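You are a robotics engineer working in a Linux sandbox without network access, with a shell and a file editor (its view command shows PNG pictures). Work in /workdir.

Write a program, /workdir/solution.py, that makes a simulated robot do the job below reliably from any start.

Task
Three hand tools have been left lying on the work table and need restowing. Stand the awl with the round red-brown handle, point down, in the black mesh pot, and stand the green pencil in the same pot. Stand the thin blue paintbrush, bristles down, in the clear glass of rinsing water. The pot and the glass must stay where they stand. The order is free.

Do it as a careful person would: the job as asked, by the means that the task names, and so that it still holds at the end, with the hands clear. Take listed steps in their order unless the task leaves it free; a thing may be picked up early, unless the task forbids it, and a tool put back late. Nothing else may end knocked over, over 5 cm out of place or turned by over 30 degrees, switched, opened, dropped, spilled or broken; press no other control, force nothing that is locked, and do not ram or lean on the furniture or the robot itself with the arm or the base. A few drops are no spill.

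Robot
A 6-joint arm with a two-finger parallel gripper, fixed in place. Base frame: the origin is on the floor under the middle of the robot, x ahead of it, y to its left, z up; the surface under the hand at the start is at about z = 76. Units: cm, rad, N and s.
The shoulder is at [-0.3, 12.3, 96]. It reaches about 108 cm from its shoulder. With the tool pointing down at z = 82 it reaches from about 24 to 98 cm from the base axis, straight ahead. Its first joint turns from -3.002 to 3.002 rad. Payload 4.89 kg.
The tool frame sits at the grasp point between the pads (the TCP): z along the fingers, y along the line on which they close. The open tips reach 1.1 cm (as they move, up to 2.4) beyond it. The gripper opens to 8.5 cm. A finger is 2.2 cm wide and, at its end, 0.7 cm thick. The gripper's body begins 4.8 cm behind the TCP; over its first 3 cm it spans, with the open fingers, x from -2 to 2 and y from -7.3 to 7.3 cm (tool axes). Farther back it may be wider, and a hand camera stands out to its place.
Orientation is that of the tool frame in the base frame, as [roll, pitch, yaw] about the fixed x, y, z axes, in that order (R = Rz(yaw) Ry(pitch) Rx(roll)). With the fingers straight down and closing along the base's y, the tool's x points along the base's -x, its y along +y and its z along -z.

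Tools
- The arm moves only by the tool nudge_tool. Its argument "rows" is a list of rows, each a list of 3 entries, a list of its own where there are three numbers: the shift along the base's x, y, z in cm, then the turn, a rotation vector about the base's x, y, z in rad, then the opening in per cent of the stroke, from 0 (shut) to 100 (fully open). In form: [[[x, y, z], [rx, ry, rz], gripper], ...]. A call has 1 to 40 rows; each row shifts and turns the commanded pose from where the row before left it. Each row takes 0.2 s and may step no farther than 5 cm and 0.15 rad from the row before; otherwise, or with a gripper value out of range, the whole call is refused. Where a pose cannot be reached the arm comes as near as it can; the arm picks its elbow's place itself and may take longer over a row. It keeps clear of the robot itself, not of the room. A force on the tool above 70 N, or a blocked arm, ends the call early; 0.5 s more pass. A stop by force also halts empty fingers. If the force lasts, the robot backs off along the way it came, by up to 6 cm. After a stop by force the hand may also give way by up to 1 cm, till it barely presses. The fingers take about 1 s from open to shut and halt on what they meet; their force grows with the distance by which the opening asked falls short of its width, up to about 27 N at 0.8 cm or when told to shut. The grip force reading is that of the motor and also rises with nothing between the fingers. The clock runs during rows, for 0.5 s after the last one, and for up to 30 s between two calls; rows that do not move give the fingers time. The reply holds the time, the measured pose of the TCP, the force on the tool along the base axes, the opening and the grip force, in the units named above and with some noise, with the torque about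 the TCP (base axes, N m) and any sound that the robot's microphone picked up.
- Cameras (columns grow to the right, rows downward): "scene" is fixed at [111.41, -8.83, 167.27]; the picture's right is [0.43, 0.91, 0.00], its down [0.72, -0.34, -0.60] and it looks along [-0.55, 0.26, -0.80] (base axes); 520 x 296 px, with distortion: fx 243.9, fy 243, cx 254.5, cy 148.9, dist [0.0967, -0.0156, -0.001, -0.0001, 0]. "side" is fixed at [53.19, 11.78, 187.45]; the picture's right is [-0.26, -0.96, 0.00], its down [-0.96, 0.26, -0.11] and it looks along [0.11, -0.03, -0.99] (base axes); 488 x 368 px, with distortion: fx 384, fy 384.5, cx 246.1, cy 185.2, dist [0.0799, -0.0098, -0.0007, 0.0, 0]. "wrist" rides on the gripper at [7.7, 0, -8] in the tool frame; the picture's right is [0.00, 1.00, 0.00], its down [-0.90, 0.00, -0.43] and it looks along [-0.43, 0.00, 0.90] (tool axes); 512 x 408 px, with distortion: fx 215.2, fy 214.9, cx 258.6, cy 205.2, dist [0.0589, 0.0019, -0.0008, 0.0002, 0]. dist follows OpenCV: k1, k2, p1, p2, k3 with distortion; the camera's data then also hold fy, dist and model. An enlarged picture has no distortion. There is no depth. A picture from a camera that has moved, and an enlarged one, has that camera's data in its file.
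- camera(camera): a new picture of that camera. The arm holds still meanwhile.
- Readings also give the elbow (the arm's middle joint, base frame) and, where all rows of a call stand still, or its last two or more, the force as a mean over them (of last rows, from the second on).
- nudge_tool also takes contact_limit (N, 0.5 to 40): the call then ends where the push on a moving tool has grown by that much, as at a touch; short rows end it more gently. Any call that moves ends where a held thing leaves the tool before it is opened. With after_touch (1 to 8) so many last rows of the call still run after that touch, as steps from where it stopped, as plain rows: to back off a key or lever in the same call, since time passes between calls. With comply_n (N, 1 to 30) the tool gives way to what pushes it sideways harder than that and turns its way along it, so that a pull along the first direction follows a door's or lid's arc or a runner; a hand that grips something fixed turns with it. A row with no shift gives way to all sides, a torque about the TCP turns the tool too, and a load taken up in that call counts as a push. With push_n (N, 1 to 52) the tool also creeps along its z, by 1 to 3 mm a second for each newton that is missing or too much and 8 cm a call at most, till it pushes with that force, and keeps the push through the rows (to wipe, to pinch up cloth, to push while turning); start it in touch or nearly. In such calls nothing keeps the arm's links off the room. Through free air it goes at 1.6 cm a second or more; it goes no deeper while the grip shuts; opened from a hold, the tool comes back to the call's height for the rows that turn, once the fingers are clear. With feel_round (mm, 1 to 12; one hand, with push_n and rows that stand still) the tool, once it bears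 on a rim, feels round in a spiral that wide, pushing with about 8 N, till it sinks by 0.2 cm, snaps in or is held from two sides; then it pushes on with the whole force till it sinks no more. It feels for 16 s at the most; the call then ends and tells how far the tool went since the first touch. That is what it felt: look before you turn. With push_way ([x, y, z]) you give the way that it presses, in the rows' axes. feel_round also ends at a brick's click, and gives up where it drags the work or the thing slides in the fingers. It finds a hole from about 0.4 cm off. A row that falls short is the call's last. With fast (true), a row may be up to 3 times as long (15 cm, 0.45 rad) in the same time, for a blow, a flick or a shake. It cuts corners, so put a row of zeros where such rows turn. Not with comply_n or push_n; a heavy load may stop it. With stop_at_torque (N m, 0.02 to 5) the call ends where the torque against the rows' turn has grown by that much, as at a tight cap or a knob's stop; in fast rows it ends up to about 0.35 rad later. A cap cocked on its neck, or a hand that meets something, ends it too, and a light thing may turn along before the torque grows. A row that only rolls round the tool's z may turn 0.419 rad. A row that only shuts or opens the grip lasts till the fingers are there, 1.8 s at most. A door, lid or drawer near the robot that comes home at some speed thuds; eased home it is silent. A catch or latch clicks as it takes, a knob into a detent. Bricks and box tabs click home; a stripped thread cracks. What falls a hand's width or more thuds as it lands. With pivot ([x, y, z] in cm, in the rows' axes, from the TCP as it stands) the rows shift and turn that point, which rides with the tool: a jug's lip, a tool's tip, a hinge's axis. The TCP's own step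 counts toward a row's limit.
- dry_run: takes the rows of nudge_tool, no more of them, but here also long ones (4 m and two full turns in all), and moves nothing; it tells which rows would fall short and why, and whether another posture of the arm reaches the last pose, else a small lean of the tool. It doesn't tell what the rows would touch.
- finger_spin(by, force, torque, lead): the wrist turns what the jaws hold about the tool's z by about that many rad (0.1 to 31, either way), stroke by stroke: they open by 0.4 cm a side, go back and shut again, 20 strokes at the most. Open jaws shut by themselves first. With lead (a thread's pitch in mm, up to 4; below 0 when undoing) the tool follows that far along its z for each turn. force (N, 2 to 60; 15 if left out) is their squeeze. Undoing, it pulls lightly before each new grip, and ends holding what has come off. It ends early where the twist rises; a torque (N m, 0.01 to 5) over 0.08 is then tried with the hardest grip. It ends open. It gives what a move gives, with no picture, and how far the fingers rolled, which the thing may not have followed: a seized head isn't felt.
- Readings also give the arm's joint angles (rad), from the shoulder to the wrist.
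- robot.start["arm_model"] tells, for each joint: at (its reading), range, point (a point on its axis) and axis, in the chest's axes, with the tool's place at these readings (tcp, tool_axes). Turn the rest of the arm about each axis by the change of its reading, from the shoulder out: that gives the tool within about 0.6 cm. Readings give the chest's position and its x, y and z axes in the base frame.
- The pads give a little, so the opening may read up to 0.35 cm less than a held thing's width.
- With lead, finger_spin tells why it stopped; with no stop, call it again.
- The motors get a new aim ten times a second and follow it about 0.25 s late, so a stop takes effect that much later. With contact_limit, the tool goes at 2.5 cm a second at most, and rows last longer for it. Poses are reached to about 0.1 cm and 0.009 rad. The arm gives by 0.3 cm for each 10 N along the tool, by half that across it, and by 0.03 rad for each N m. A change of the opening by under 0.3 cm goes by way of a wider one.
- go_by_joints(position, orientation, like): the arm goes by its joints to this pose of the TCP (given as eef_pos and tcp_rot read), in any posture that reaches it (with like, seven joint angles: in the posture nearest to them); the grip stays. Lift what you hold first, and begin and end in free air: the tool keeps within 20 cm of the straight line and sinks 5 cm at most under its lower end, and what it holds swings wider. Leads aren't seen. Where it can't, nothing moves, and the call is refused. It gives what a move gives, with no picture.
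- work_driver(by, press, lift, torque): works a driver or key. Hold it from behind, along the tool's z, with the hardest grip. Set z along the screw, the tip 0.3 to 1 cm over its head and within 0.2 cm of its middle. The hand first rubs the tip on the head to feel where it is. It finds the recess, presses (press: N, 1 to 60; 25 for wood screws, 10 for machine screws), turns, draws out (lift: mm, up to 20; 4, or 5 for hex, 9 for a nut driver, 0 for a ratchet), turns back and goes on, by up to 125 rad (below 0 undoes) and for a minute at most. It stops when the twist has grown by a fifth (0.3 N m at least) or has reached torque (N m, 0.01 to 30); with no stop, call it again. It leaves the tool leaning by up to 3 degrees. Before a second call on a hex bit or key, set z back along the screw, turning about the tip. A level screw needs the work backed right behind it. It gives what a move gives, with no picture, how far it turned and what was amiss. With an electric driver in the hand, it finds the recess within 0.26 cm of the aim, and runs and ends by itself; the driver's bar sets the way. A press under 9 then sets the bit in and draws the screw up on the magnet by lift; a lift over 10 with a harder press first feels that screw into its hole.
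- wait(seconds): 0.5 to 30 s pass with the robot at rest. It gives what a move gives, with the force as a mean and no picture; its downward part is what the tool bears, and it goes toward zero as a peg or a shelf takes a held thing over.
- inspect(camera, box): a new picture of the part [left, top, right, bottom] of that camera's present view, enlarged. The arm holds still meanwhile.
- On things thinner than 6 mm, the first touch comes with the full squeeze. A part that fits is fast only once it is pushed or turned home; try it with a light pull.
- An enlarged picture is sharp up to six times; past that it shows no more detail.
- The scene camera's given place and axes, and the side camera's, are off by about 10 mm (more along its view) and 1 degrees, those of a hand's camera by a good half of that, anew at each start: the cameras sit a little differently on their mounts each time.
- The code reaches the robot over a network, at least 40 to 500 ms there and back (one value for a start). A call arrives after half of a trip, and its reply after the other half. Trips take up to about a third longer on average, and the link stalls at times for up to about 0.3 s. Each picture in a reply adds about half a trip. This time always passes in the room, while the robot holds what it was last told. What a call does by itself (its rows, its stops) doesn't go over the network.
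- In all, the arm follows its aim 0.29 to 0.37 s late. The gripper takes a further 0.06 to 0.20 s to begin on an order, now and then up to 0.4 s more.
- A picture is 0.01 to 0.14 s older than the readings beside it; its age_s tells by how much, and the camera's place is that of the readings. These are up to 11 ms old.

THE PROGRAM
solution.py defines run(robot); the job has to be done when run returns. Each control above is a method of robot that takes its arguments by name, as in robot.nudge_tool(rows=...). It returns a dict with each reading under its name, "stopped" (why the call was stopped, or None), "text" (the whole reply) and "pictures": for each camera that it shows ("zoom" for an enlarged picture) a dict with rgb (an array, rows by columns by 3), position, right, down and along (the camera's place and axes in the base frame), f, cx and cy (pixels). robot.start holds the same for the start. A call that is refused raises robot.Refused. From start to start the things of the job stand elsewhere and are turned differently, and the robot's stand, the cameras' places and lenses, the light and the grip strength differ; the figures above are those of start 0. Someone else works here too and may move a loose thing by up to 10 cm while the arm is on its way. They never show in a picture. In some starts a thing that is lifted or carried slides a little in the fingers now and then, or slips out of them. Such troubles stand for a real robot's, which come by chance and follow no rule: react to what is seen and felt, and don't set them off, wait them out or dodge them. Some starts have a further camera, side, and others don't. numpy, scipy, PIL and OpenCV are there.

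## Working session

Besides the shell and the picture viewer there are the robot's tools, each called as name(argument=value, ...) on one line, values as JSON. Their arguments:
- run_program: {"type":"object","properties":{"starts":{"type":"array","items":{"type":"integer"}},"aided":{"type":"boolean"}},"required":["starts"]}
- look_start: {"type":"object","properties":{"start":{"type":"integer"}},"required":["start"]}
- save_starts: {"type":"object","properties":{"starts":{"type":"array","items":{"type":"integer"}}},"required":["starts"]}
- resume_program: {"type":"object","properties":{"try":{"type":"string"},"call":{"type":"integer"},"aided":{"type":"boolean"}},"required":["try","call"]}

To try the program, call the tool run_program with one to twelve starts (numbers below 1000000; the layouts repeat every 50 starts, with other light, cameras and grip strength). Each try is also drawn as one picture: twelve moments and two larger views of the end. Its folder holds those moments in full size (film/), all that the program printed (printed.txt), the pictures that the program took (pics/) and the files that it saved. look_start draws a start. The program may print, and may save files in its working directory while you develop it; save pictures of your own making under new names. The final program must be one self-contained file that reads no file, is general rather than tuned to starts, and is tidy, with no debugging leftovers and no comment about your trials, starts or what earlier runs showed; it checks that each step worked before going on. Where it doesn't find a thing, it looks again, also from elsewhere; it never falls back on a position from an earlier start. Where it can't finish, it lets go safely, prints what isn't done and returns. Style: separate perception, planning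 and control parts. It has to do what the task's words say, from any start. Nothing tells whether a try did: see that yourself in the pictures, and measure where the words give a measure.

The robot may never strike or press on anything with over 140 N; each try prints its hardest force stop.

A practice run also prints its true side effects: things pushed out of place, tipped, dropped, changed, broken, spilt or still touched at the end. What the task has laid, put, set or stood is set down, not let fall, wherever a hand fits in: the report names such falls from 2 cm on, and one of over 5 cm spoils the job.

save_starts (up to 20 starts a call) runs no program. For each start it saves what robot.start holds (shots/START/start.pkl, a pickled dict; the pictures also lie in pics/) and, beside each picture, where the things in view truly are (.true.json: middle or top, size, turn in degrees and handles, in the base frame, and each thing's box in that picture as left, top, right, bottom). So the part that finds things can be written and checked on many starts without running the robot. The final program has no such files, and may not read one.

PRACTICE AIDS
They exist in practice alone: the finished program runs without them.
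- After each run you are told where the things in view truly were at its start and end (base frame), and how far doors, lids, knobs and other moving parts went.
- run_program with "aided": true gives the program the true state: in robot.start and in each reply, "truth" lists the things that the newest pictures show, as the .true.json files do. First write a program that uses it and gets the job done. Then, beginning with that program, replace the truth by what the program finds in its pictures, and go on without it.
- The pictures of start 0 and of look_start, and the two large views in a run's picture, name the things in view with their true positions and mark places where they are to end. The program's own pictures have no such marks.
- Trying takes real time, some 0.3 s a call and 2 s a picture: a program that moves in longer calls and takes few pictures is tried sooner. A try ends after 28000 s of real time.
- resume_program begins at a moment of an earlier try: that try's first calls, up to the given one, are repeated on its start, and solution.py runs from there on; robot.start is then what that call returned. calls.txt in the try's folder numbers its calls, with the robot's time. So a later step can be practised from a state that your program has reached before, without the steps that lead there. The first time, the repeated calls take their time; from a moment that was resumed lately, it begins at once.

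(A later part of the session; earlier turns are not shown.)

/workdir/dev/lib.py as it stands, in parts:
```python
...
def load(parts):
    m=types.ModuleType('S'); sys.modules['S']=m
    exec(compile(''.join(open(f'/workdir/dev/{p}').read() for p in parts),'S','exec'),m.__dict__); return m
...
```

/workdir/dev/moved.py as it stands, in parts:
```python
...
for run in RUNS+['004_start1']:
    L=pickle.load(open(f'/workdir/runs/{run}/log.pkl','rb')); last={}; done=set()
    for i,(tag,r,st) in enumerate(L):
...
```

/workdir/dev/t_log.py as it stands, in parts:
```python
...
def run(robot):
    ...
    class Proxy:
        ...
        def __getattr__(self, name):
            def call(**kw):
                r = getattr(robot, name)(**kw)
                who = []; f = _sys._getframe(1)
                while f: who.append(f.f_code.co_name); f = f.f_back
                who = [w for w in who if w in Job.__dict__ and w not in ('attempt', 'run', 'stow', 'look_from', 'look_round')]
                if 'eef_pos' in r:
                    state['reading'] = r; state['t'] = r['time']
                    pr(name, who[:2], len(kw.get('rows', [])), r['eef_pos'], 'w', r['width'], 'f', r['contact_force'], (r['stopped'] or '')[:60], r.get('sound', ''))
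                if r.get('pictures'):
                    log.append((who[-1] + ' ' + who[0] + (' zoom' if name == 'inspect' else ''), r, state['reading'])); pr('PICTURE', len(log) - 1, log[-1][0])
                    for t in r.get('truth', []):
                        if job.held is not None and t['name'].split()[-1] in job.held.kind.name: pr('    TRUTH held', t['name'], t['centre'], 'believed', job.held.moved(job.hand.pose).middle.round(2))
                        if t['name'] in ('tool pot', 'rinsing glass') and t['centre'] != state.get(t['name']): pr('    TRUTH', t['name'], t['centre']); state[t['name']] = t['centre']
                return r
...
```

run_program(starts=[0,3,4,5,7,10,11,19], aided=true)

```text
start 0: the program ran to its end; ended at 254 s after 142 calls; force stops 0; side effects: none; picture: runs/011_start0/film.png
truly, at the start (base frame, cm): awl middle [87.3, 28.0, 77.1], turned -60.0 degrees; tool pot middle [42.6, 33.4, 80.9], turned 168.0 degrees; art brush middle [66.2, 12.3, 76.5], turned 151.0 degrees; rinsing glass middle [84.3, -8.2, 80.6], turned 176.0 degrees; pencil middle [58.5, -3.1, 76.4], turned -68.0 degrees
truly, at the end (base frame, cm): awl middle [42.9, 34.4, 83.4], turned -80.0 degrees; tool pot middle [42.6, 33.4, 80.9], turned 168.0 degrees; art brush middle [87.5, -10.0, 86.1], turned 151.0 degrees; rinsing glass middle [84.3, -8.2, 80.6], turned 176.0 degrees; pencil middle [41.7, 31.5, 83.8], turned -79.0 degrees; blank board middle [45.6, 55.5, 76.1], turned 47.0 degrees

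start 3: the program ran to its end; ended at 269 s after 143 calls; force stops 0; side effects: none; picture: runs/011_start3/film.png
truly, at the start (base frame, cm): awl middle [87.3, 21.0, 77.1], turned -60.0 degrees; tool pot middle [68.9, 4.7, 80.9], turned 150.0 degrees; art brush middle [50.6, -2.8, 76.5], turned -31.0 degrees; rinsing glass middle [78.3, -30.7, 80.6], turned 50.0 degrees; pencil middle [54.0, 13.5, 76.4], turned -65.0 degrees
truly, at the end (base frame, cm): awl middle [68.7, 3.6, 83.4], turned 99.0 degrees; tool pot middle [68.9, 4.7, 80.9], turned 149.0 degrees; art brush middle [81.7, -29.0, 86.1], turned -151.0 degrees; rinsing glass middle [78.3, -30.7, 80.6], turned 50.0 degrees; pencil middle [70.1, 5.7, 83.5], turned -138.0 degrees; curved needle middle [77.6, 7.0, 76.3], turned 129.0 degrees; red thread tail middle [83.4, 9.7, 76.3]; red thread middle [82.6, 11.9, 76.3]; yellow thread middle [79.2, 15.1, 76.3]; yellow thread tail middle [82.3, 14.9, 76.2]

start 4: the program ran to its end; ended at 452 s after 274 calls; force stops 0; side effects: tool pot was pushed out of place; picture: runs/011_start4/film.png
truly, at the start (base frame, cm): awl middle [90.9, 24.5, 77.1], turned -60.0 degrees; tool pot middle [40.9, 31.4, 80.9], turned 37.0 degrees; art brush middle [61.9, -7.3, 76.5], turned 105.0 degrees; rinsing glass middle [90.7, -24.0, 80.6], turned 104.0 degrees; pencil middle [51.8, 7.5, 76.4], turned -173.0 degrees
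truly, at the end (base frame, cm): awl middle [36.9, 29.4, 83.4], turned 40.0 degrees; tool pot middle [38.0, 29.6, 80.9], turned -19.0 degrees; art brush middle [94.0, -25.7, 86.1], turned 152.0 degrees; rinsing glass middle [90.7, -24.0, 80.6], turned 104.0 degrees; pencil middle [37.8, 31.5, 83.6], turned -121.0 degrees; blank board middle [49.1, 52.0, 76.1], turned 47.0 degrees
Setback: the awl is not seen standing in the mesh pot
Setback: the awl was not found
Setback: the awl is not where it lay
Setback: the awl is not where it lay
Setback: the arm cannot follow a move
Setback: the arm did not get to its viewpoints
Setback: the awl was not found
Setback: the arm cannot follow a move
Setback: the arm did not get to its viewpoints

start 5: the program ran to its end; ended at 252 s after 143 calls; force stops 0; side effects: none; picture: runs/011_start5/film.png
truly, at the start (base frame, cm): awl middle [87.3, 21.0, 77.1], turned -60.0 degrees; tool pot middle [61.5, 3.7, 80.9], turned -51.0 degrees; art brush middle [55.6, -6.8, 76.5], turned -20.0 degrees; rinsing glass middle [84.2, -13.5, 80.6], turned -46.0 degrees; pencil middle [63.7, 12.8, 76.4], turned 132.0 degrees
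truly, at the end (base frame, cm): awl middle [61.3, 4.7, 83.4], turned -96.0 degrees; tool pot middle [61.5, 3.7, 80.9], turned -51.0 degrees; art brush middle [86.0, -16.7, 86.2], turned 119.0 degrees; rinsing glass middle [84.2, -13.5, 80.6], turned -46.0 degrees; pencil middle [63.1, 3.3, 83.6], turned -26.0 degrees; yellow thread middle [79.2, 15.2, 76.3]; red thread middle [82.6, 11.9, 76.3]; red thread tail middle [83.4, 9.7, 76.3]; yellow thread tail middle [82.3, 14.9, 76.2]

start 7: the program ran to its end; ended at 740 s after 424 calls; force stops 0; side effects: none; picture: runs/011_start7/film.png
truly, at the start (base frame, cm): awl middle [83.8, 31.6, 77.1], turned -60.0 degrees; tool pot middle [32.5, 37.2, 80.9], turned 118.0 degrees; art brush middle [70.9, 0.5, 76.5], turned -20.0 degrees; rinsing glass middle [93.1, -15.8, 80.6], turned -135.0 degrees; pencil middle [47.9, 8.9, 76.4], turned -98.0 degrees
truly, at the end (base frame, cm): awl middle [33.1, 36.5, 83.4], turned 120.0 degrees; tool pot middle [32.5, 37.2, 80.9], turned 118.0 degrees; art brush middle [96.6, -14.8, 86.1], turned -163.0 degrees; rinsing glass middle [93.1, -15.8, 80.6], turned -135.0 degrees; pencil middle [32.7, 38.8, 83.5], turned -73.0 degrees; blank board middle [42.0, 59.1, 76.1], turned 47.0 degrees; blank board middle [35.3, 66.5, 76.1], turned 42.0 degrees
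truly, parts that move: ink pad lid turns from 0 (shut) to 179 (open) degrees: 179 at the start, 179 to 179 on the way, 179 at the end
Setback: the paintbrush is no longer held
The paintbrush has left the fingers
Setback: the paintbrush is no longer held
The paintbrush has left the fingers
Setback: the awl was not found
Setback: the arm cannot follow a move
Setback: the arm cannot follow a move
Setback: the arm did not get to its viewpoints
Setback: the awl was not found
Setback: the awl was not found
Setback: the arm cannot follow a move
Setback: there is no clear way for a move
Setback: the arm did not get to its viewpoints
Setback: the awl was not found
Setback: the awl was not found
Setback: the table has been searched in vain
Setback: the table has been searched in vain
Setback: the table has been searched in vain
Setback: the arm cannot follow a move
Setback: the arm did not get to its viewpoints

start 10: the program ran to its end; ended at 263 s after 142 calls; force stops 0; side effects: none; picture: runs/011_start10/film.png
truly, at the start (base frame, cm): awl middle [90.9, 24.5, 77.1], turned -60.0 degrees; tool pot middle [37.7, 35.8, 80.9], turned -55.0 degrees; art brush middle [54.5, 20.0, 76.5], turned 116.0 degrees; rinsing glass middle [98.2, -19.1, 80.6], turned 21.0 degrees; pencil middle [49.7, 4.6, 76.4], turned 148.0 degrees; blank board middle [49.1, 52.0, 76.1], turned 47.0 degrees; blank board middle [42.4, 59.4, 76.1], turned 42.0 degrees; cover board middle [31.4, 69.7, 76.1], turned -42.0 degrees
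truly, at the end (base frame, cm): awl middle [38.3, 35.0, 83.3], turned 125.0 degrees; tool pot middle [37.8, 35.8, 80.9], turned -55.0 degrees; art brush middle [101.8, -19.9, 86.2], turned 165.0 degrees; rinsing glass middle [98.2, -19.1, 80.6], turned 21.0 degrees; pencil middle [36.6, 37.0, 83.5], turned -68.0 degrees; blank board middle [49.1, 52.0, 76.1], turned 47.0 degrees; blank board middle [42.4, 59.4, 76.1], turned 42.0 degrees

start 11: the program ran to its end; ended at 237 s after 142 calls; force stops 0; side effects: none; picture: runs/011_start11/film.png
truly, at the start (base frame, cm): awl middle [94.4, 28.1, 77.1], turned -60.0 degrees; tool pot middle [59.6, 20.0, 80.9], turned 36.0 degrees; art brush middle [87.6, -5.4, 76.5], turned 121.0 degrees; rinsing glass middle [99.1, -26.3, 80.6], turned -71.0 degrees; pencil middle [66.7, 2.7, 76.4], turned -8.0 degrees; blank board middle [52.7, 55.5, 76.1], turned 47.0 degrees; blank board middle [45.9, 63.0, 76.1], turned 42.0 degrees
truly, at the end (base frame, cm): awl middle [58.7, 20.4, 83.4], turned -24.0 degrees; tool pot middle [59.6, 20.0, 80.9], turned 36.0 degrees; art brush middle [100.9, -29.6, 86.2], turned 120.0 degrees; rinsing glass middle [99.1, -26.3, 80.6], turned -71.0 degrees; pencil middle [60.9, 21.0, 83.6], turned 16.0 degrees

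start 19: the program ran to its end; ended at 369 s after 174 calls; force stops 0; side effects: none; picture: runs/011_start19/film.png
truly, at the start (base frame, cm): awl middle [87.3, 28.1, 77.1], turned -60.0 degrees; tool pot middle [47.7, 15.3, 80.9], turned -110.0 degrees; art brush middle [70.1, 11.0, 76.5], turned -38.0 degrees; rinsing glass middle [80.5, -9.2, 80.6], turned -5.0 degrees; pencil middle [60.7, -3.1, 76.4], turned -46.0 degrees; blank board middle [45.6, 55.5, 76.1], turned 47.0 degrees; blank board middle [38.9, 62.9, 76.1], turned 42.0 degrees
truly, at the end (base frame, cm): awl middle [48.0, 14.3, 83.4], turned 94.0 degrees; tool pot middle [47.7, 15.3, 80.9], turned -109.0 degrees; art brush middle [83.8, -7.4, 86.1], turned -151.0 degrees; rinsing glass middle [80.5, -9.2, 80.6], turned -5.0 degrees; pencil middle [47.0, 16.8, 83.6], turned 104.0 degrees; curved needle middle [77.6, 14.1, 76.3], turned 129.0 degrees
Setback: the paintbrush is not seen standing in the glass
```

```bash
cd /workdir; cat > dev/tr.sh <<'EOF'
# usage: tr.sh run from to
awk -v a=$2 -v b=$3 '{t=substr($0,2,6)+0} t>=a && t<=b' /workdir/runs/$1/trace.txt | sed 's/nudge_tool //; s/ cpu .*//; s/the force on the tool changed by as much.*/TOUCH/; s/the force on the tool changed.*/TOUCH/' | cut -c1-${4:-170}
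EOF
grep -n "find_lying \['awl" runs/011_start4/trace.txt | cut -c1-60 | head -3; sh dev/tr.sh 011_start4 195 262 | grep -v -E "rim_in_view"
```

```text
22:[  31.4]     find_lying ['awl score 0.33 mid [90.7 24.7 7
127:[ 181.3]     find_lying ['awl score 0.35 mid [90.9 24.5 
171:[ 232.8]     find_lying ['awl score 0.06 mid [39.5 26.8 
[ 202.1] ['travel', 'line_up'] 37 [39.87, 36.14, 106.34] w 3.38 f [-0.2, 0.0, -0.9]  
[ 202.1] PICTURE 28 stand_up line_up
[ 202.1]     TRUTH held awl [39.9, 36.0, 99.4] believed [39.92 35.98 99.34]
[ 202.1]     fit_held awl score 0.34 mid [40.  36.  99.5] axis [ 0.09 -0.15  0.98] tip moved [0.1  0.02 0.16]
[ 202.1]     find_rims [(0.54, [40.96, 31.46, 85.6])]
[ 202.1]     find_rims [(0.53, [40.96, 31.45, 85.6]), (0.37, [46.08, 46.15, 85.6]), (0.26, [32.02, 30.82, 85.6])]
[ 203.8] ['travel', 'stand_up'] 3 [42.92, 31.27, 103.79] w 3.38 f [0.4, 0.0, -0.9]  
[ 206.5] ['stand_up'] 3 [42.72, 31.51, 98.9] w 3.38 f [-0.7, 0.6, -1.4]  
[ 206.5] PICTURE 29 stand_up stand_up
[ 206.5]     TRUTH held awl [42.8, 31.3, 92.0] believed [42.87 31.32 92.06]
[ 206.5]     find_rims [(0.52, [40.93, 31.44, 85.6])]
[ 206.5]     find_rims [(0.53, [40.92, 31.46, 85.6]), (0.34, [26.0, 29.99, 85.6]), (0.27, [24.57, 14.77, 85.6])]
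[ 210.1] ['stand_up'] 4 [41.93, 33.02, 92.75] w 3.38 f [1.2, 0.6, -1.5]  
[ 212.1] ['stand_up'] 10 [41.79, 33.02, 91.54] w 3.38 f [0.3, -1.0, 0.3] stopped in row 7: TOUCH
[ 214.4] ['stand_up'] 4 [43.5, 30.24, 91.11] w 3.38 f [0.2, -0.5, -1.2]  
[ 215.7] ['stand_up'] 1 [43.5, 30.24, 91.12] w 5.38 f [0.1, 0.1, -0.1]  
[ 216.8] wait ['stand_up'] 0 [43.5, 30.24, 91.12] w 5.38 f [-0.2, 0.9, -0.2]  
[ 218.8] ['stand_up'] 6 [42.54, 31.74, 100.8] w 5.38 f [-0.1, -0.2, 0.4]  
[ 220.2] ['check_vessel'] 1 [42.53, 31.76, 100.8] w 8.53 f [-0.6, -0.7, -0.3]  
[ 221.8] ['travel', 'check_vessel'] 4 [36.23, 34.98, 109.14] w 8.53 f [-1.7, -0.1, 0.2]  
[ 221.8] PICTURE 30 check_vessel check_vessel
[ 221.8]     TRUTH tool pot [40.8, 31.5, 80.9]
[ 225.4] ['travel', 'check_vessel'] 13 [43.67, 36.56, 109.11] w 8.53 f [-0.2, -0.9, 0.2]  
[ 225.4] PICTURE 31 check_vessel check_vessel
[ 225.4]     find_rims [(0.45, [40.77, 31.62, 85.6]), (0.25, [41.96, 48.3, 85.6]), (0.21, [44.88, 25.34, 85.6])]
[ 225.4]     find_standing pencil score 0.42 mid [39.6 32.5 83.5] axis [-0.32  0.47  0.82]
[ 225.4]     find_standing awl score 0.12 mid [41.4 30.9 83.3] axis [ 0.33 -0.43  0.84]
[ 225.4] >>> Setback: the awl is not seen standing in the mesh pot
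[ 228.0] wait ['recover'] 0 [43.65, 36.56, 109.13] w 8.53 f [-0.2, -0.2, 0.1]  
[ 229.2] ['travel', 'search'] 2 [45.42, 37.7, 104.44] w 8.53 f [0.2, 0.6, 0.3]  
[ 229.2] PICTURE 32 search search
[ 232.8] ['travel', 'search'] 13 [35.08, 35.61, 104.47] w 8.53 f [0.0, -0.4, 0.2]  
[ 232.8] PICTURE 33 search search
[ 232.8]     find_lying ['awl score 0.06 mid [39.5 26.8 77.1] axis [ 0.12 -0.99  0.11]', 'awl score 0.02 mid [13.5 18.8 77.1] axis [ 0.4  -0.91  0.11]']
[ 232.8] >>> Setback: the awl was not found
[ 235.7] wait ['recover'] 0 [35.09, 35.61, 104.48] w 8.53 f [0.3, -0.3, -0.4]  
[ 236.9] ['travel', 'check_vessel'] 2 [36.14, 35.21, 109.08] w 8.53 f [0.0, -0.6, 0.0]  
[ 236.9] PICTURE 34 check_vessel check_vessel
[ 240.5] ['travel', 'check_vessel'] 13 [43.55, 36.85, 109.09] w 8.53 f [0.3, -0.2, 1.1]  
[ 240.5] PICTURE 35 check_vessel check_vessel
[ 240.5]     find_rims [(0.46, [40.77, 31.61, 85.6]), (0.25, [41.87, 48.48, 85.6]), (0.22, [44.85, 25.4, 85.6])]
[ 240.5]     find_standing pencil score 0.41 mid [39.6 32.4 83.5] axis [-0.31  0.47  0.82]
[ 240.5]     find_standing awl score 0.10 mid [41.4 31.  83.4] axis [ 0.34 -0.43  0.84]
[ 249.5] ['travel', 'survey'] 35 [61.77, 36.54, 111.91] w 8.53 f [0.7, -0.3, -1.0]  
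[ 249.5] PICTURE 36 search survey
[ 253.1] ['travel', 'survey'] 13 [35.21, 29.48, 110.83] w 8.53 f [0.2, -1.4, -0.3]  
[ 253.1] PICTURE 37 search survey
[ 256.9] ['travel', 'survey'] 14 [54.53, 2.54, 112.49] w 8.53 f [0.2, 0.2, 0.1]  
[ 256.9] PICTURE 38 search survey
[ 261.3] ['travel', 'survey'] 17 [71.12, -22.41, 110.47] w 8.53 f [-0.1, -0.8, -0.5]  
[ 261.3] PICTURE 39 search survey
```

```bash
cd /workdir; sh dev/tr.sh 011_start4 262 452 | grep -E "TRUTH|>>>|find_lying|find_standing|hover|TOUCH|stopped"; cat > dev/showi.py <<'EOF'
import sys,pickle,cv2,numpy as np
# usage: showi.py out ncol scale run:i,j ...
out=sys.argv[1]; n=int(sys.argv[2]); sc=float(sys.argv[3]); ims=[]
for a in sys.argv[4:]:
    run,tags=a.split(':'); L=pickle.load(open(f'/workdir/runs/{run}/log.pkl','rb'))
    for i in map(int,tags.split(',')):
        tag,r,st=L[i]
        p=list(r['pictures'].values())[0]; im=cv2.resize(np.ascontiguousarray(p['rgb'][:,:,::-1]),None,fx=sc,fy=sc,interpolation=cv2.INTER_AREA)
        cv2.putText(im,f'{run[4:]} {i} '+tag.split()[-1],(5,14),0,0.45,(0,255,255),1); ims.append(im)
H=max(i.shape[0] for i in ims);W=max(i.shape[1] for i in ims)
ims=[np.pad(i,((0,H-i.shape[0]),(0,W-i.shape[1]),(0,0))) for i in ims]
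while len(ims)%n: ims.append(ims[0]*0)
cv2.imwrite(out,np.vstack([np.hstack(ims[i:i+n]) for i in range(0,len(ims),n)]))
EOF
grep -E "PICTURE|find_standing p" runs/011_start19/trace.txt | grep -B2 "paintbrush" | cut -c1-120 | sed -n 4,16p; echo; sh dev/tr.sh 011_start7 0 100 | grep -E "awl|calib"
```

```text
[ 277.4]     find_lying ['awl score 0.05 mid [ 17.3 -14.1  77.1] axis [-0.09  0.99  0.11]', 'awl score 0.05 mid [74.3 58.4 77.1] axis [-0.42 -0.9   0.11]']
[ 289.1]     find_lying ['awl score 0.20 mid [38.4  7.1 77.1] axis [ 0.58 -0.81  0.11]', 'awl score 0.16 mid [34.5 11.  77.1] axis [ 0.59 -0.8   0.11]']
[ 291.8] ['hover_over', 'pick_up'] 1 [24.34, -18.4, 105.57] w 5.4 f [0.4, -0.8, 0.7]  
[ 297.3] ['travel', 'hover_over'] 23 [42.27, 1.61, 91.32] w 5.4 f [0.0, -0.7, 0.2]  
[ 297.3] PICTURE 46 pick_up hover_over
[ 297.3]     find_lying ['awl score 0.02 mid [ 18.1 -15.4  77.1] axis [-0.02  0.99  0.11]', 'awl score -0.05 mid [17.9 12.3 77.1] axis [ 0.08 -0.99  0.11]']
[ 297.3] >>> Setback: the awl is not where it lay
[ 309.1]     find_lying ['awl score 0.20 mid [50.  34.4 77.1] axis [ 0.99 -0.08  0.11]', 'awl score 0.11 mid [45.9 32.3 77.1] axis [0.92 0.39 0.11]']
[ 312.2] ['hover_over', 'pick_up'] 1 [40.96, 15.06, 105.57] w 5.39 f [-0.2, -0.3, 0.0]  
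[ 317.0] ['travel', 'hover_over'] 19 [56.55, 33.84, 91.14] w 5.39 f [0.1, 0.3, -0.2]  
[ 317.0] PICTURE 49 pick_up hover_over
[ 317.0]     find_lying ['awl score 0.23 mid [36.8 28.9 77.1] axis [-0.23 -0.97  0.11]', 'awl score -0.07 mid [57.7  9.3 77.1] axis [-0.68  0.73  0.11]']
[ 321.8] ['travel', 'hover_over'] 15 [35.28, 22.49, 91.22] w 5.39 f [0.0, -0.2, -0.5]  
[ 321.8] PICTURE 50 pick_up hover_over
[ 321.8]     TRUTH tool pot [38.0, 29.6, 80.9]
[ 321.8]     find_lying ['awl score 0.14 mid [38.1 34.1 77.1] axis [-0.61 -0.79  0.11]', 'awl score -0.01 mid [36.1 32.6 77.1] axis [-0.99  0.06  0.11]']
[ 321.8] >>> Setback: the awl is not where it lay
[ 326.0] >>> Setback: the arm cannot follow a move
[ 330.7] >>> Setback: the arm did not get to its viewpoints
[ 363.2]     find_lying ['awl score 0.06 mid [ 89.1 -39.8  77.1] axis [-0.54  0.83  0.11]', 'awl score 0.03 mid [30.  31.3 77.1] axis [-0.97 -0.2   0.11]']
[ 378.1]     find_lying ['awl score 0.10 mid [ 75.7 -29.6  77.1] axis [-0.74  0.66  0.11]', 'awl score 0.01 mid [104.2 -58.8  77.1] axis [-0.81  0.58  0.11]']
[ 389.3]     find_lying ['awl score 0.10 mid [41.2  5.5 77.1] axis [0.07 0.99 0.11]', 'awl score 0.02 mid [33.5 29.6 77.1] axis [-0.81 -0.57  0.11]']
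[ 399.3]     find_lying ['awl score -0.01 mid [62.3 75.3 77.1] axis [-0.74  0.66  0.11]', 'awl score -0.03 mid [67.  57.3 77.1] axis [ 0.71 -0.7   0.11]']
[ 399.3] >>> Setback: the awl was not found
[ 410.8]     find_standing pencil score 0.44 mid [37.7 31.3 83.7] axis [0.28 0.47 0.84]
[ 410.8]     find_standing awl score 0.14 mid [36.8 29.5 83.5] axis [-0.44 -0.35  0.83]
[ 421.4]     find_standing paintbrush score 0.42 mid [ 94.  -25.8  86.1] axis [ 0.55 -0.3   0.78]
[ 421.4] >>> Setback: the arm cannot follow a move
[ 429.9] >>> Setback: the arm did not get to its viewpoints
[ 441.7]     find_standing paintbrush score 0.42 mid [ 93.9 -25.7  86.1] axis [ 0.54 -0.3   0.79]
[ 451.7]     find_standing pencil score 0.35 mid [37.8 31.4 83.7] axis [0.29 0.48 0.83]
[ 451.7]     find_standing awl score 0.24 mid [36.6 29.6 83.4] axis [-0.28 -0.41  0.87]
[ 451.7] >>> Done: the pencil in the mesh pot
[ 451.7] >>> Done: the paintbrush in the glass
[ 451.7] >>> Done: the awl in the mesh pot
--
[ 277.8] PICTURE 35 survey identify_vessel
[ 277.8] PICTURE 36 survey identify_vessel zoom
[ 277.8]     find_standing paintbrush score 0.22 mid [83.8 -7.3 86.2] axis [0.54 0.31 0.78] cpu 0.48
--
[ 351.7] PICTURE 43 check_all check_vessel
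[ 357.3] PICTURE 44 check_all check_vessel
[ 357.3]     find_standing paintbrush score 0.35 mid [83.8 -7.3 86.2] axis [0.52 0.31 0.8 ] cpu 0.44

[  33.7]     calibrate (array([ 0.399,  0.667, -0.259,  0.005, -0.008,  0.004]), np.float64(76.21), np.int64(1081))
[  33.7]     find_lying ['awl score 0.36 mid [83.7 31.6 77. ] axis [-0.5   0.86  0.11]', 'awl score 0.07 mid [60. 64. 77.] axis [ 0.74 -0.66  0.11]']
[  63.8]     find_standing awl score -0.06 mid [33.1 36.2 83.4] axis [ 0.52 -0.14  0.84]
```

```bash
cd /workdir; ls; ls dev; ls runs; wc -l dev/p*.py; cat dev/build.sh; cat dev/p0_head.py
```

```text
dev
pics
runs
shots
solution.py
start0
base.py
build.sh
caltest.py
cmp.py
colstat.py
heldtest.py
lib.py
m1.png
m2.png
mont.py
mounts.pkl
moved.py
o0.txt
o1.txt
o2.txt
o3.txt
p0_head.py
p1a_view.py
p1b_vessel.py
p1c_tools.py
p2_plan.py
p3_ctrl.py
p4_job.py
plantest.py
show.py
showi.py
standtest.py
strips.py
summ.py
t_aided.py
t_log.py
t_slip.py
t_slip2.py
tile.py
tooltest.py
tooltest2.py
tr.sh
vestest.py
002_start0
003_start0
004_start1
005_start0
005_start10
005_start11
005_start15
005_start2
005_start3
005_start4
005_start5
005_start6
005_start7
005_start8
005_start9
006_start0
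007_start10
007_start11
007_start15
007_start19
007_start2
007_start3
007_start4
007_start5
007_start6
007_start7
007_start8
007_start9
008_start5
008_start7
009_start5
009_start57
009_start7
010_start2
011_start0
011_start10
011_start11
011_start19
011_start3
011_start4
011_start5
011_start7
  199 dev/p0_head.py
  170 dev/p1a_view.py
   75 dev/p1b_vessel.py
  162 dev/p1c_tools.py
  336 dev/p2_plan.py
   91 dev/p3_ctrl.py
  353 dev/p4_job.py
   40 dev/plantest.py
 1426 total
cd /workdir/dev; cat p0_head.py p1a_view.py p1b_vessel.py p1c_tools.py p2_plan.py p3_ctrl.py p4_job.py $@ > ../solution.py; cd ..; python -c "import solution" && (python -m pyflakes solution.py 2>/dev/null; wc -l solution.py)
"""Stand the pencil and the awl in the mesh pot, and the paintbrush in the rinsing glass.

Lengths are in cm and angles in rad, in the robot's base frame unless a name says otherwise.
Parts: things and geometry, perception, planning, control, and the job that ties them together.
"""
from dataclasses import dataclass, field, replace
from itertools import combinations, product, takewhile

import cv2
import numpy as np
from scipy import ndimage
from scipy.optimize import least_squares
from scipy.spatial.transform import Rotation

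# ======================================================================================
# Things and geometry
# ======================================================================================

UP = np.array([0.0, 0.0, 1.0])
NOMINAL_TABLE = 76.0
MAT = 0.27   # height over the table of the cutting mat and the cards on it


@dataclass(frozen=True)
class VesselKind:
    name: str
    radius: float         # outside, at the rim
    bore: float           # inside, at the rim
    floor_radius: float   # inside, at the floor
    floor: float          # height of the inner floor
    rim: float            # height of the rim's middle
    height: float


@dataclass(frozen=True)
class Paint:
    channel: int          # the colour that outweighs the other two
    excess: tuple         # by how much (log ratio) where it begins to count, and where it counts fully
    span: tuple           # stations between which the tool has it


@dataclass(frozen=True)
class ToolKind:
    """A station is a distance from the tip, the end that goes down."""
    name: str
    vessel: VesselKind
    paint: Paint
    outline: tuple        # (station, radius) pairs
    rest: tuple           # heights of the two ends of its axis when it lies
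    grips: tuple          # stations at which it may be held, best first
    openings: tuple       # finger gaps for reaching round it, best first
    finger_height: float  # of the finger tips over the table when they shut
    either_end: bool = False

    @property
    def length(self):
        return self.outline[-1][0]

    def radius(self, station):
        return np.interp(station, *zip(*self.outline))


POT = VesselKind("mesh pot", 4.0, 3.65, 3.6, 0.45, 9.62, 9.8)
GLASS = VesselKind("glass", 3.95, 3.65, 3.1, 1.1, 9.15, 9.2)
PENCIL = ToolKind(
    "pencil", POT, Paint(1, (0.05, 0.4), (1.7, 15.5)), ((0, 0.38), (17.2, 0.38)),
    rest=(0.37, 0.37), grips=(13.3, 14.2, 12.8), openings=(3.0, 1.9), finger_height=0.06, either_end=True)
BRUSH = ToolKind(
    "paintbrush", GLASS, Paint(2, (0.02, 0.28), (5.9, 22.5)),
    ((0, 0.15), (2, 0.42), (6, 0.38), (9, 0.47), (13, 0.42), (22.5, 0.17)),
    rest=(0.47, 0.47), grips=(12.0, 13.2, 11.4, 15.0, 17.5), openings=(3.0, 1.9), finger_height=0.06)
AWL = ToolKind(
    "awl", POT, Paint(0, (0.18, 0.58), (11.0, 16.7)),
    ((0, 0.05), (2, 0.17), (8.7, 0.22), (8.9, 0.55), (10.9, 0.65), (12.5, 1.2), (14.6, 1.7),
     (16.0, 1.4), (16.7, 0.6)),
    rest=(0.2, 2.0), grips=(14.2,), openings=(5.4, 4.6), finger_height=0.75)
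TOOLS = (PENCIL, BRUSH, AWL)


def unit(v):
    return v / np.linalg.norm(v, axis=-1, keepdims=True)


def level(v):
    return v * (1, 1, 0)


def distance(a, b):
    return np.linalg.norm(a - b, axis=-1)


def heading(azimuth):
    return np.array([np.cos(azimuth), np.sin(azimuth), 0.0])


def ramp(value, low, high):
    return np.clip((value - low) / (high - low), 0, 1)


def turn(rotvec):
    return Rotation.from_rotvec(rotvec).as_matrix()


def rotvec(matrix):
    return Rotation.from_matrix(matrix).as_rotvec()


@dataclass
class Pose:
    pos: np.ndarray
    rot: np.ndarray

    def apply(self, points):
        return np.asarray(points) @ self.rot.T + self.pos

    def inverse(self):
        return Pose(-self.rot.T @ self.pos, self.rot.T)

    def shifted(self, shift):
        return Pose(self.pos + shift, self.rot)

    def is_near(self, other, shift, angle):
        return distance(self.pos, other.pos) < shift and np.trace(self.rot @ other.rot.T) > 1 + 2 * np.cos(angle)


def hand_axes(azimuth, tilt=0.0):
    """Tool axes with the camera toward the azimuth and the fingers tilted from plumb that way."""
    z = np.sin(tilt) * heading(azimuth) - np.cos(tilt) * UP
    x = np.cos(tilt) * heading(azimuth) + np.sin(tilt) * UP
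    return np.column_stack([x, np.cross(z, x), z])


@dataclass
class Rod:
    """Where a tool is: its tip, and the unit vector from there to its other end."""
    kind: ToolKind
    tip: np.ndarray
    axis: np.ndarray

    def at(self, station):
        return self.tip + np.multiply.outer(station, self.axis)

    @property
    def middle(self):
        return self.at(self.kind.length / 2)

    def reversed(self):
        return Rod(self.kind, self.at(self.kind.length), -self.axis)

    def shifted(self, shift):
        return Rod(self.kind, self.tip + shift, self.axis)

    def swung(self, station, angle):
        axis = turn(angle * UP) @ self.axis
        return Rod(self.kind, self.at(station) - station * axis, axis)

    def moved(self, pose):
        return Rod(self.kind, pose.apply(self.tip), pose.rot @ self.axis)

    def spheres(self):
        stations = np.linspace(0, self.kind.length, 24)
        return np.column_stack([self.at(stations), self.kind.radius(stations)])


@dataclass
class World:
    """What is known of the table: vessels by their foot's middle, tools lying and standing."""
    table: float = NOMINAL_TABLE
    vessels: dict = field(default_factory=dict)
    lying: dict = field(default_factory=dict)
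    standing: dict = field(default_factory=dict)


STROKE = 8.5
PAD_HALF_WIDTH = 1.1
HAND_CAMERA = np.array([7.7, 0.0, -8.0])


def finger_reach(width):
    """How far the finger tips stand beyond the TCP at this opening."""
    return np.interp(width, (0.0, 3.0, 5.1, 7.0, STROKE), (2.4, 2.35, 2.1, 1.65, 1.1))


def hand_spheres(width):
    """The hand as spheres (x, y, z, radius) in the tool frame: finger ends, and the rest."""
    pad, end = width / 2 + 0.35, finger_reach(width) - 0.45
    fingers = [(x, side * pad, z, 0.55) for side in (-1, 1) for x in (-0.65, 0.65)
               for z in (end, end - 1.2, end - 2.4)]
    body = [(0, side * y, z, r) for side in (-1, 1) for y, z, r in
            ((pad + 0.9, end - 3.8, 1.5), (pad / 2 + 3.2, -3.6, 1.6), (5.0, -6.0, 1.9), (2.0, -6.0, 2.2))]
    body += [(0, 0, z, 4.6) for z in (-10, -13.5, -17, -20.5, -24, -27)]
    body += [(8.4, 0, -9.4, 2.8), (5.5, 0, -11.5, 2.0)]
    return np.array(fingers), np.array(body)


class Setback(Exception):
    """A step did not work; the job recovers and tries again."""
```

```bash
cd /workdir; cat dev/p1a_view.py dev/p1b_vessel.py
```

```text
# ======================================================================================
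# Perception: pictures and the hand camera's mount
# ======================================================================================

@dataclass
class Patch:
    """A level rectangle of the room, as a raster with x along its columns and y along its rows."""
    low: np.ndarray
    high: np.ndarray
    step: float

    @staticmethod
    def about(point, reach, step):
        return Patch(point[:2] - reach, point[:2] + reach, step)

    def points(self, height):
        x, y = np.meshgrid(*(np.arange(a, b, self.step, dtype=np.float32) for a, b in zip(self.low, self.high)))
        return np.dstack([x, y, np.full_like(x, height)])

    def place(self, cells, height):
        xy = self.low + self.step * np.asarray(cells, float)
        return np.concatenate([xy, np.full(xy.shape[:-1] + (1,), height)], axis=-1)


class View:
    """One picture of the hand camera. The mount is its true place relative to the reported one."""

    def __init__(self, picture, hand, width, mount):
        self.rgb = np.asarray(picture["rgb"], np.float32)
        axes = np.column_stack([picture["right"], picture["down"], picture["along"]])
        self.reported = Pose(np.asarray(picture["position"], float), Rotation.from_matrix(axes).as_matrix())
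        self.focal = np.array([picture["f"], picture.get("fy", picture["f"])])
        self.centre = np.array([picture["cx"], picture["cy"]])
        self.distortion = np.asarray(picture.get("dist", np.zeros(5)), float)
        self.hand, self.width = hand, width
        self.tone, self._painted = np.log(self.rgb + 5), {}
        self.set_mount(mount)

    def set_mount(self, mount):
        self.camera = self.camera_with(mount)
        self.free = self._free_of_hand()

    def camera_with(self, mount):
        return Pose(self.reported.apply(mount[:3]), self.reported.rot @ turn(mount[3:]))

    def _free_of_hand(self):
        """1 where the picture shows the room, 0 where the fingers may be in the way."""
        free = np.ones(self.rgb.shape[:2], np.uint8)
        inner, end = self.width / 2 - 0.1, finger_reach(self.width) + 0.2
        for side in (-1, 1):
            pad = [(x, y, z) for x in (-1.3, 1.3) for y in (inner, inner + 1.7) for z in (end, end - 4.2)]
            link = [(x, y, z) for x in (-2.2, 2.2) for y, z in
                    ((inner, end - 3.6), (inner + 3.6, end - 3.4), (7.5, -5.5), (min(inner, 1.0), -5.5))]
            palm = [(x, y, z) for x in (-3.0, 3.0) for y in (0, 7.5) for z in (-4.7, -6.0)]
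            for part in (pad, link, palm):
                corners = self.project(self.hand.apply(np.array(part) * (1, side, 1)), limit=False)
                cv2.fillConvexPoly(free, cv2.convexHull(corners.astype(np.int32)), 0)
        return free.astype(np.float32)

    def project(self, points, limit=True):
        """Pixels of the points; those far outside the view are sent off the picture."""
        local = (points - self.camera.pos) @ self.camera.rot
        depth = np.maximum(local[..., 2], 0.5)
        x, y = local[..., 0] / depth, local[..., 1] / depth
        square = np.minimum(x * x + y * y, 3.0)
        k1, k2, p1, p2, k3 = self.distortion
        radial = 1 + square * (k1 + square * (k2 + square * k3))
        pixels = np.stack([x * radial + 2 * p1 * x * y + p2 * (square + 2 * x * x),
                           y * radial + 2 * p2 * x * y + p1 * (square + 2 * y * y)], axis=-1)
        pixels = pixels * self.focal + self.centre
        if limit:
            pixels[(square >= 3.0) | (local[..., 2] < 0.5)] = -100
        return pixels.astype(np.float32)

    @staticmethod
    def read(image, pixels):
        """The image at these pixels (an array of rows by columns by 2), 0 outside it."""
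        return cv2.remap(image, pixels, None, cv2.INTER_LINEAR)

    def level_picture(self, patch, height, image):
        """The image as it would lie on the patch at this height, and where that is valid."""
        points = patch.points(height)
        pixels = self.project(points)
        rays = points - self.camera.pos
        steep = -rays[..., 2] > 0.45 * np.linalg.norm(rays, axis=-1)
        return self.read(image, pixels), (self.read(self.free, pixels) > 0.99) & steep

    def shade(self):
        """Brightness on a scale on which contrast does not depend on the light."""
        return np.log(self.rgb.mean(axis=2) + 12)

    def painted(self, paint):
        """How much each pixel has this colour: none at 0, plainly from 1 on."""
        if paint not in self._painted:
            excess = self.tone[..., paint.channel] - np.delete(self.tone, paint.channel, axis=2).max(axis=2)
            low, high = paint.excess
            self._painted[paint] = np.clip((blur(excess, 0.6) - low) / (high - low), -0.3, 2.0)
        return self._painted[paint]


def blur(image, sigma):
    return cv2.GaussianBlur(image, (0, 0), sigma)


def match_patterns(views, patch, height, reach):
    """Spots of the level surface seen in two views: (view, view, place by one, place by the other)."""
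    half, search = 12, int(reach / patch.step) + 1
    flat = []
    for view in views:
        image, valid = view.level_picture(patch, height, view.rgb.mean(axis=2))
        valid = cv2.erode(valid.astype(np.uint8), np.ones((2 * half + 7,) * 2, np.uint8),
                          borderValue=0, borderType=cv2.BORDER_CONSTANT)
        detail = blur(image, 0.9) - blur(image, 5)
        corners = cv2.goodFeaturesToTrack(np.clip(detail, -25, 25), 260, 0.02, 12, mask=valid, blockSize=9)
        flat.append((detail, valid, [] if corners is None else corners[:, 0].astype(int)))
    matches = []
    for a, b in combinations(range(len(views)), 2):
        for x, y in flat[a][2]:
            span = half + search
            window = flat[b][0][max(y - span, 0):y + span + 1, max(x - span, 0):x + span + 1]
            if not flat[b][1][y, x] or window.shape != (2 * span + 1,) * 2:
                continue
            fit = cv2.matchTemplate(window, flat[a][0][y - half:y + half + 1, x - half:x + half + 1],
                                    cv2.TM_CCOEFF_NORMED)
            _, best, _, (u, v) = cv2.minMaxLoc(fit)
            if best < 0.7 or not (0 < u < 2 * search and 0 < v < 2 * search):
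                continue
            shift = np.array([u, v]) - search + [parabola_peak(fit[v, u - 1:u + 2]), parabola_peak(fit[v - 1:v + 2, u])]
            fit[max(v - 3, 0):v + 4, max(u - 3, 0):u + 4] = 0
            if fit.max() < best - 0.08:
                matches.append((a, b, patch.place((x, y), height), patch.place(shift + (x, y), height)))
    return matches


def parabola_peak(three):
    return 0.5 * (three[0] - three[2]) / min(three[0] - 2 * three[1] + three[2], -1e-9)


def calibrate(views, patch, table):
    """Find the camera's mount and the height of the work surface that make the views agree.

    Returns them with the number of spots that agree.
    """
    state, agreed = np.r_[np.zeros(6), table], 0
    prior, spread = state.copy(), np.array([1, 1, 1, 0.02, 0.02, 0.02, 1.5])
    for reach, scale in ((3.6, 0.5), (1.2, 0.15), (0.7, 0.08)):
        matches = match_patterns(views, patch, state[6], reach)
        if len(matches) < 15:
            break
        index = np.array([match[:2] for match in matches])
        rays = np.array([[(place - views[i].camera.pos) @ views[i].camera.rot
                          for i, place in zip(match[:2], match[2:])] for match in matches])

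        def places(guess):
            cameras = [view.camera_with(guess[:6]) for view in views]
            origin = np.array([camera.pos for camera in cameras])[index]
            way = np.einsum("mkij,mkj->mki", np.array([camera.rot for camera in cameras])[index], rays)
            return origin + way * ((guess[6] - origin[..., 2]) / way[..., 2])[..., None]

        def misfit(guess):
            return np.r_[np.diff(places(guess)[..., :2], axis=1).ravel(), 0.3 * scale * (guess - prior) / spread]

        state = least_squares(misfit, state, loss="cauchy", f_scale=scale, x_scale=spread).x
        seen = places(state)
        agreed = np.sum(distance(seen[:, 0], seen[:, 1]) < 0.15)
        for view in views:
            view.set_mount(state[:6])
    return state[:6], state[6], agreed


# ======================================================================================
# Perception: the pot and the glass
# ======================================================================================

RIM_RADIUS, RIM_HALF_WIDTH = 3.83, 0.22


def ring_fit(view, patch, height):
    """For each middle on the patch: how well edges follow a rim there, and the share of it in view."""
    image, valid = view.level_picture(patch, height, view.shade())
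    image = blur(image, 0.7)
    slope = cv2.Sobel(image, cv2.CV_32F, 1, 0) + 1j * cv2.Sobel(image, cv2.CV_32F, 0, 1)
    valid = cv2.erode(valid.astype(np.float32), np.ones((5, 5), np.uint8))
    edges = valid * slope ** 2 / (np.abs(slope) ** 2 + 0.15 ** 2)
    span = np.arange(-int(4.4 / patch.step), int(4.4 / patch.step) + 1) * patch.step
    offset = span[None, :] + 1j * span[:, None]
    band = np.clip(1.5 - np.abs(np.abs(offset) - RIM_RADIUS) / (RIM_HALF_WIDTH + patch.step / 2), 0, 1)
    band /= band.sum()
    ring = band * np.exp(2j * np.angle(offset))

    def correlate(image, kernel):
        return cv2.filter2D(image.astype(np.float32), -1, kernel, borderType=cv2.BORDER_CONSTANT)

    return correlate(edges.real, ring.real) + correlate(edges.imag, ring.imag), correlate(valid, band)


def find_rims(views, patch, height, doubt, count=1):
    """The likeliest rims at this height, as (score, middle). Doubt counts against thin evidence."""
    fits, shares = zip(*(ring_fit(view, patch, height) for view in views))
    score = np.sum(fits, axis=0) / (np.sum(shares, axis=0) + doubt)
    rims = []
    for _ in range(count):
        _, best, _, (x, y) = cv2.minMaxLoc(score[1:-1, 1:-1])
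        near = score[y:y + 3, x:x + 3]
        cell = np.array([x + 1, y + 1]) + np.clip([parabola_peak(near[1]), parabola_peak(near[:, 1])], -0.5, 0.5)
        rims.append((best, patch.place(cell, height)))
        cv2.circle(score, (x + 1, y + 1), int(5 / patch.step), 0, -1)
    return rims


def mesh_texture(view, foot):
    """Fine contrast on the wall of the vessel at this place: high for mesh, low for glass."""
    angle, height = np.meshgrid(np.linspace(0, 2 * np.pi, 480), np.linspace(3.0, 8.4, 60))
    wall = foot + np.dstack([3.7 * np.cos(angle), 3.7 * np.sin(angle), height])
    pixels = view.project(wall)
    shade = view.shade()
    fine = blur(np.abs(shade - blur(shade, 3.0)), 3.0)
    valid = view.read(view.free, pixels) > 0.99
    return float(np.percentile(view.read(fine, pixels)[valid], 30)) if valid.any() else 0.0


def rims_about(views, world, kind):
    """Places near its last one where the vessel may stand, as (score, foot), best first."""
    rims = find_rims(views, Patch.about(world.vessels[kind], 17, 0.12), world.table + kind.rim, 0.15 * len(views), 3)
    others = [foot for other, foot in world.vessels.items() if other is not kind]
    feet = [(score, middle - kind.rim * UP) for score, middle in rims]
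    return [(score, foot) for score, foot in feet if all(distance(foot, other) > 6 for other in others)]


def rim_in_view(view, world, kind):
    """The share of the vessel's rim that the view should show well."""
    patch = Patch.about(world.vessels[kind], 5.5, 0.25)
    share = ring_fit(view, patch, world.table + kind.rim)[1]
    return share[share.shape[0] // 2, share.shape[1] // 2]


def confirm_vessel(view, world, kind):
    """The vessel's foot if this view shows it where it was, else None."""
    last = world.vessels[kind]
    score, middle = find_rims([view], Patch.about(last, 5.5, 0.1), world.table + kind.rim, 0.15)[0]
    rival = max((score for score, _ in rims_about([view], world, kind)), default=0)
    foot = middle - kind.rim * UP
    return foot if score > max(0.25, rival - 0.08) and distance(foot, last) < 1.0 else None
```

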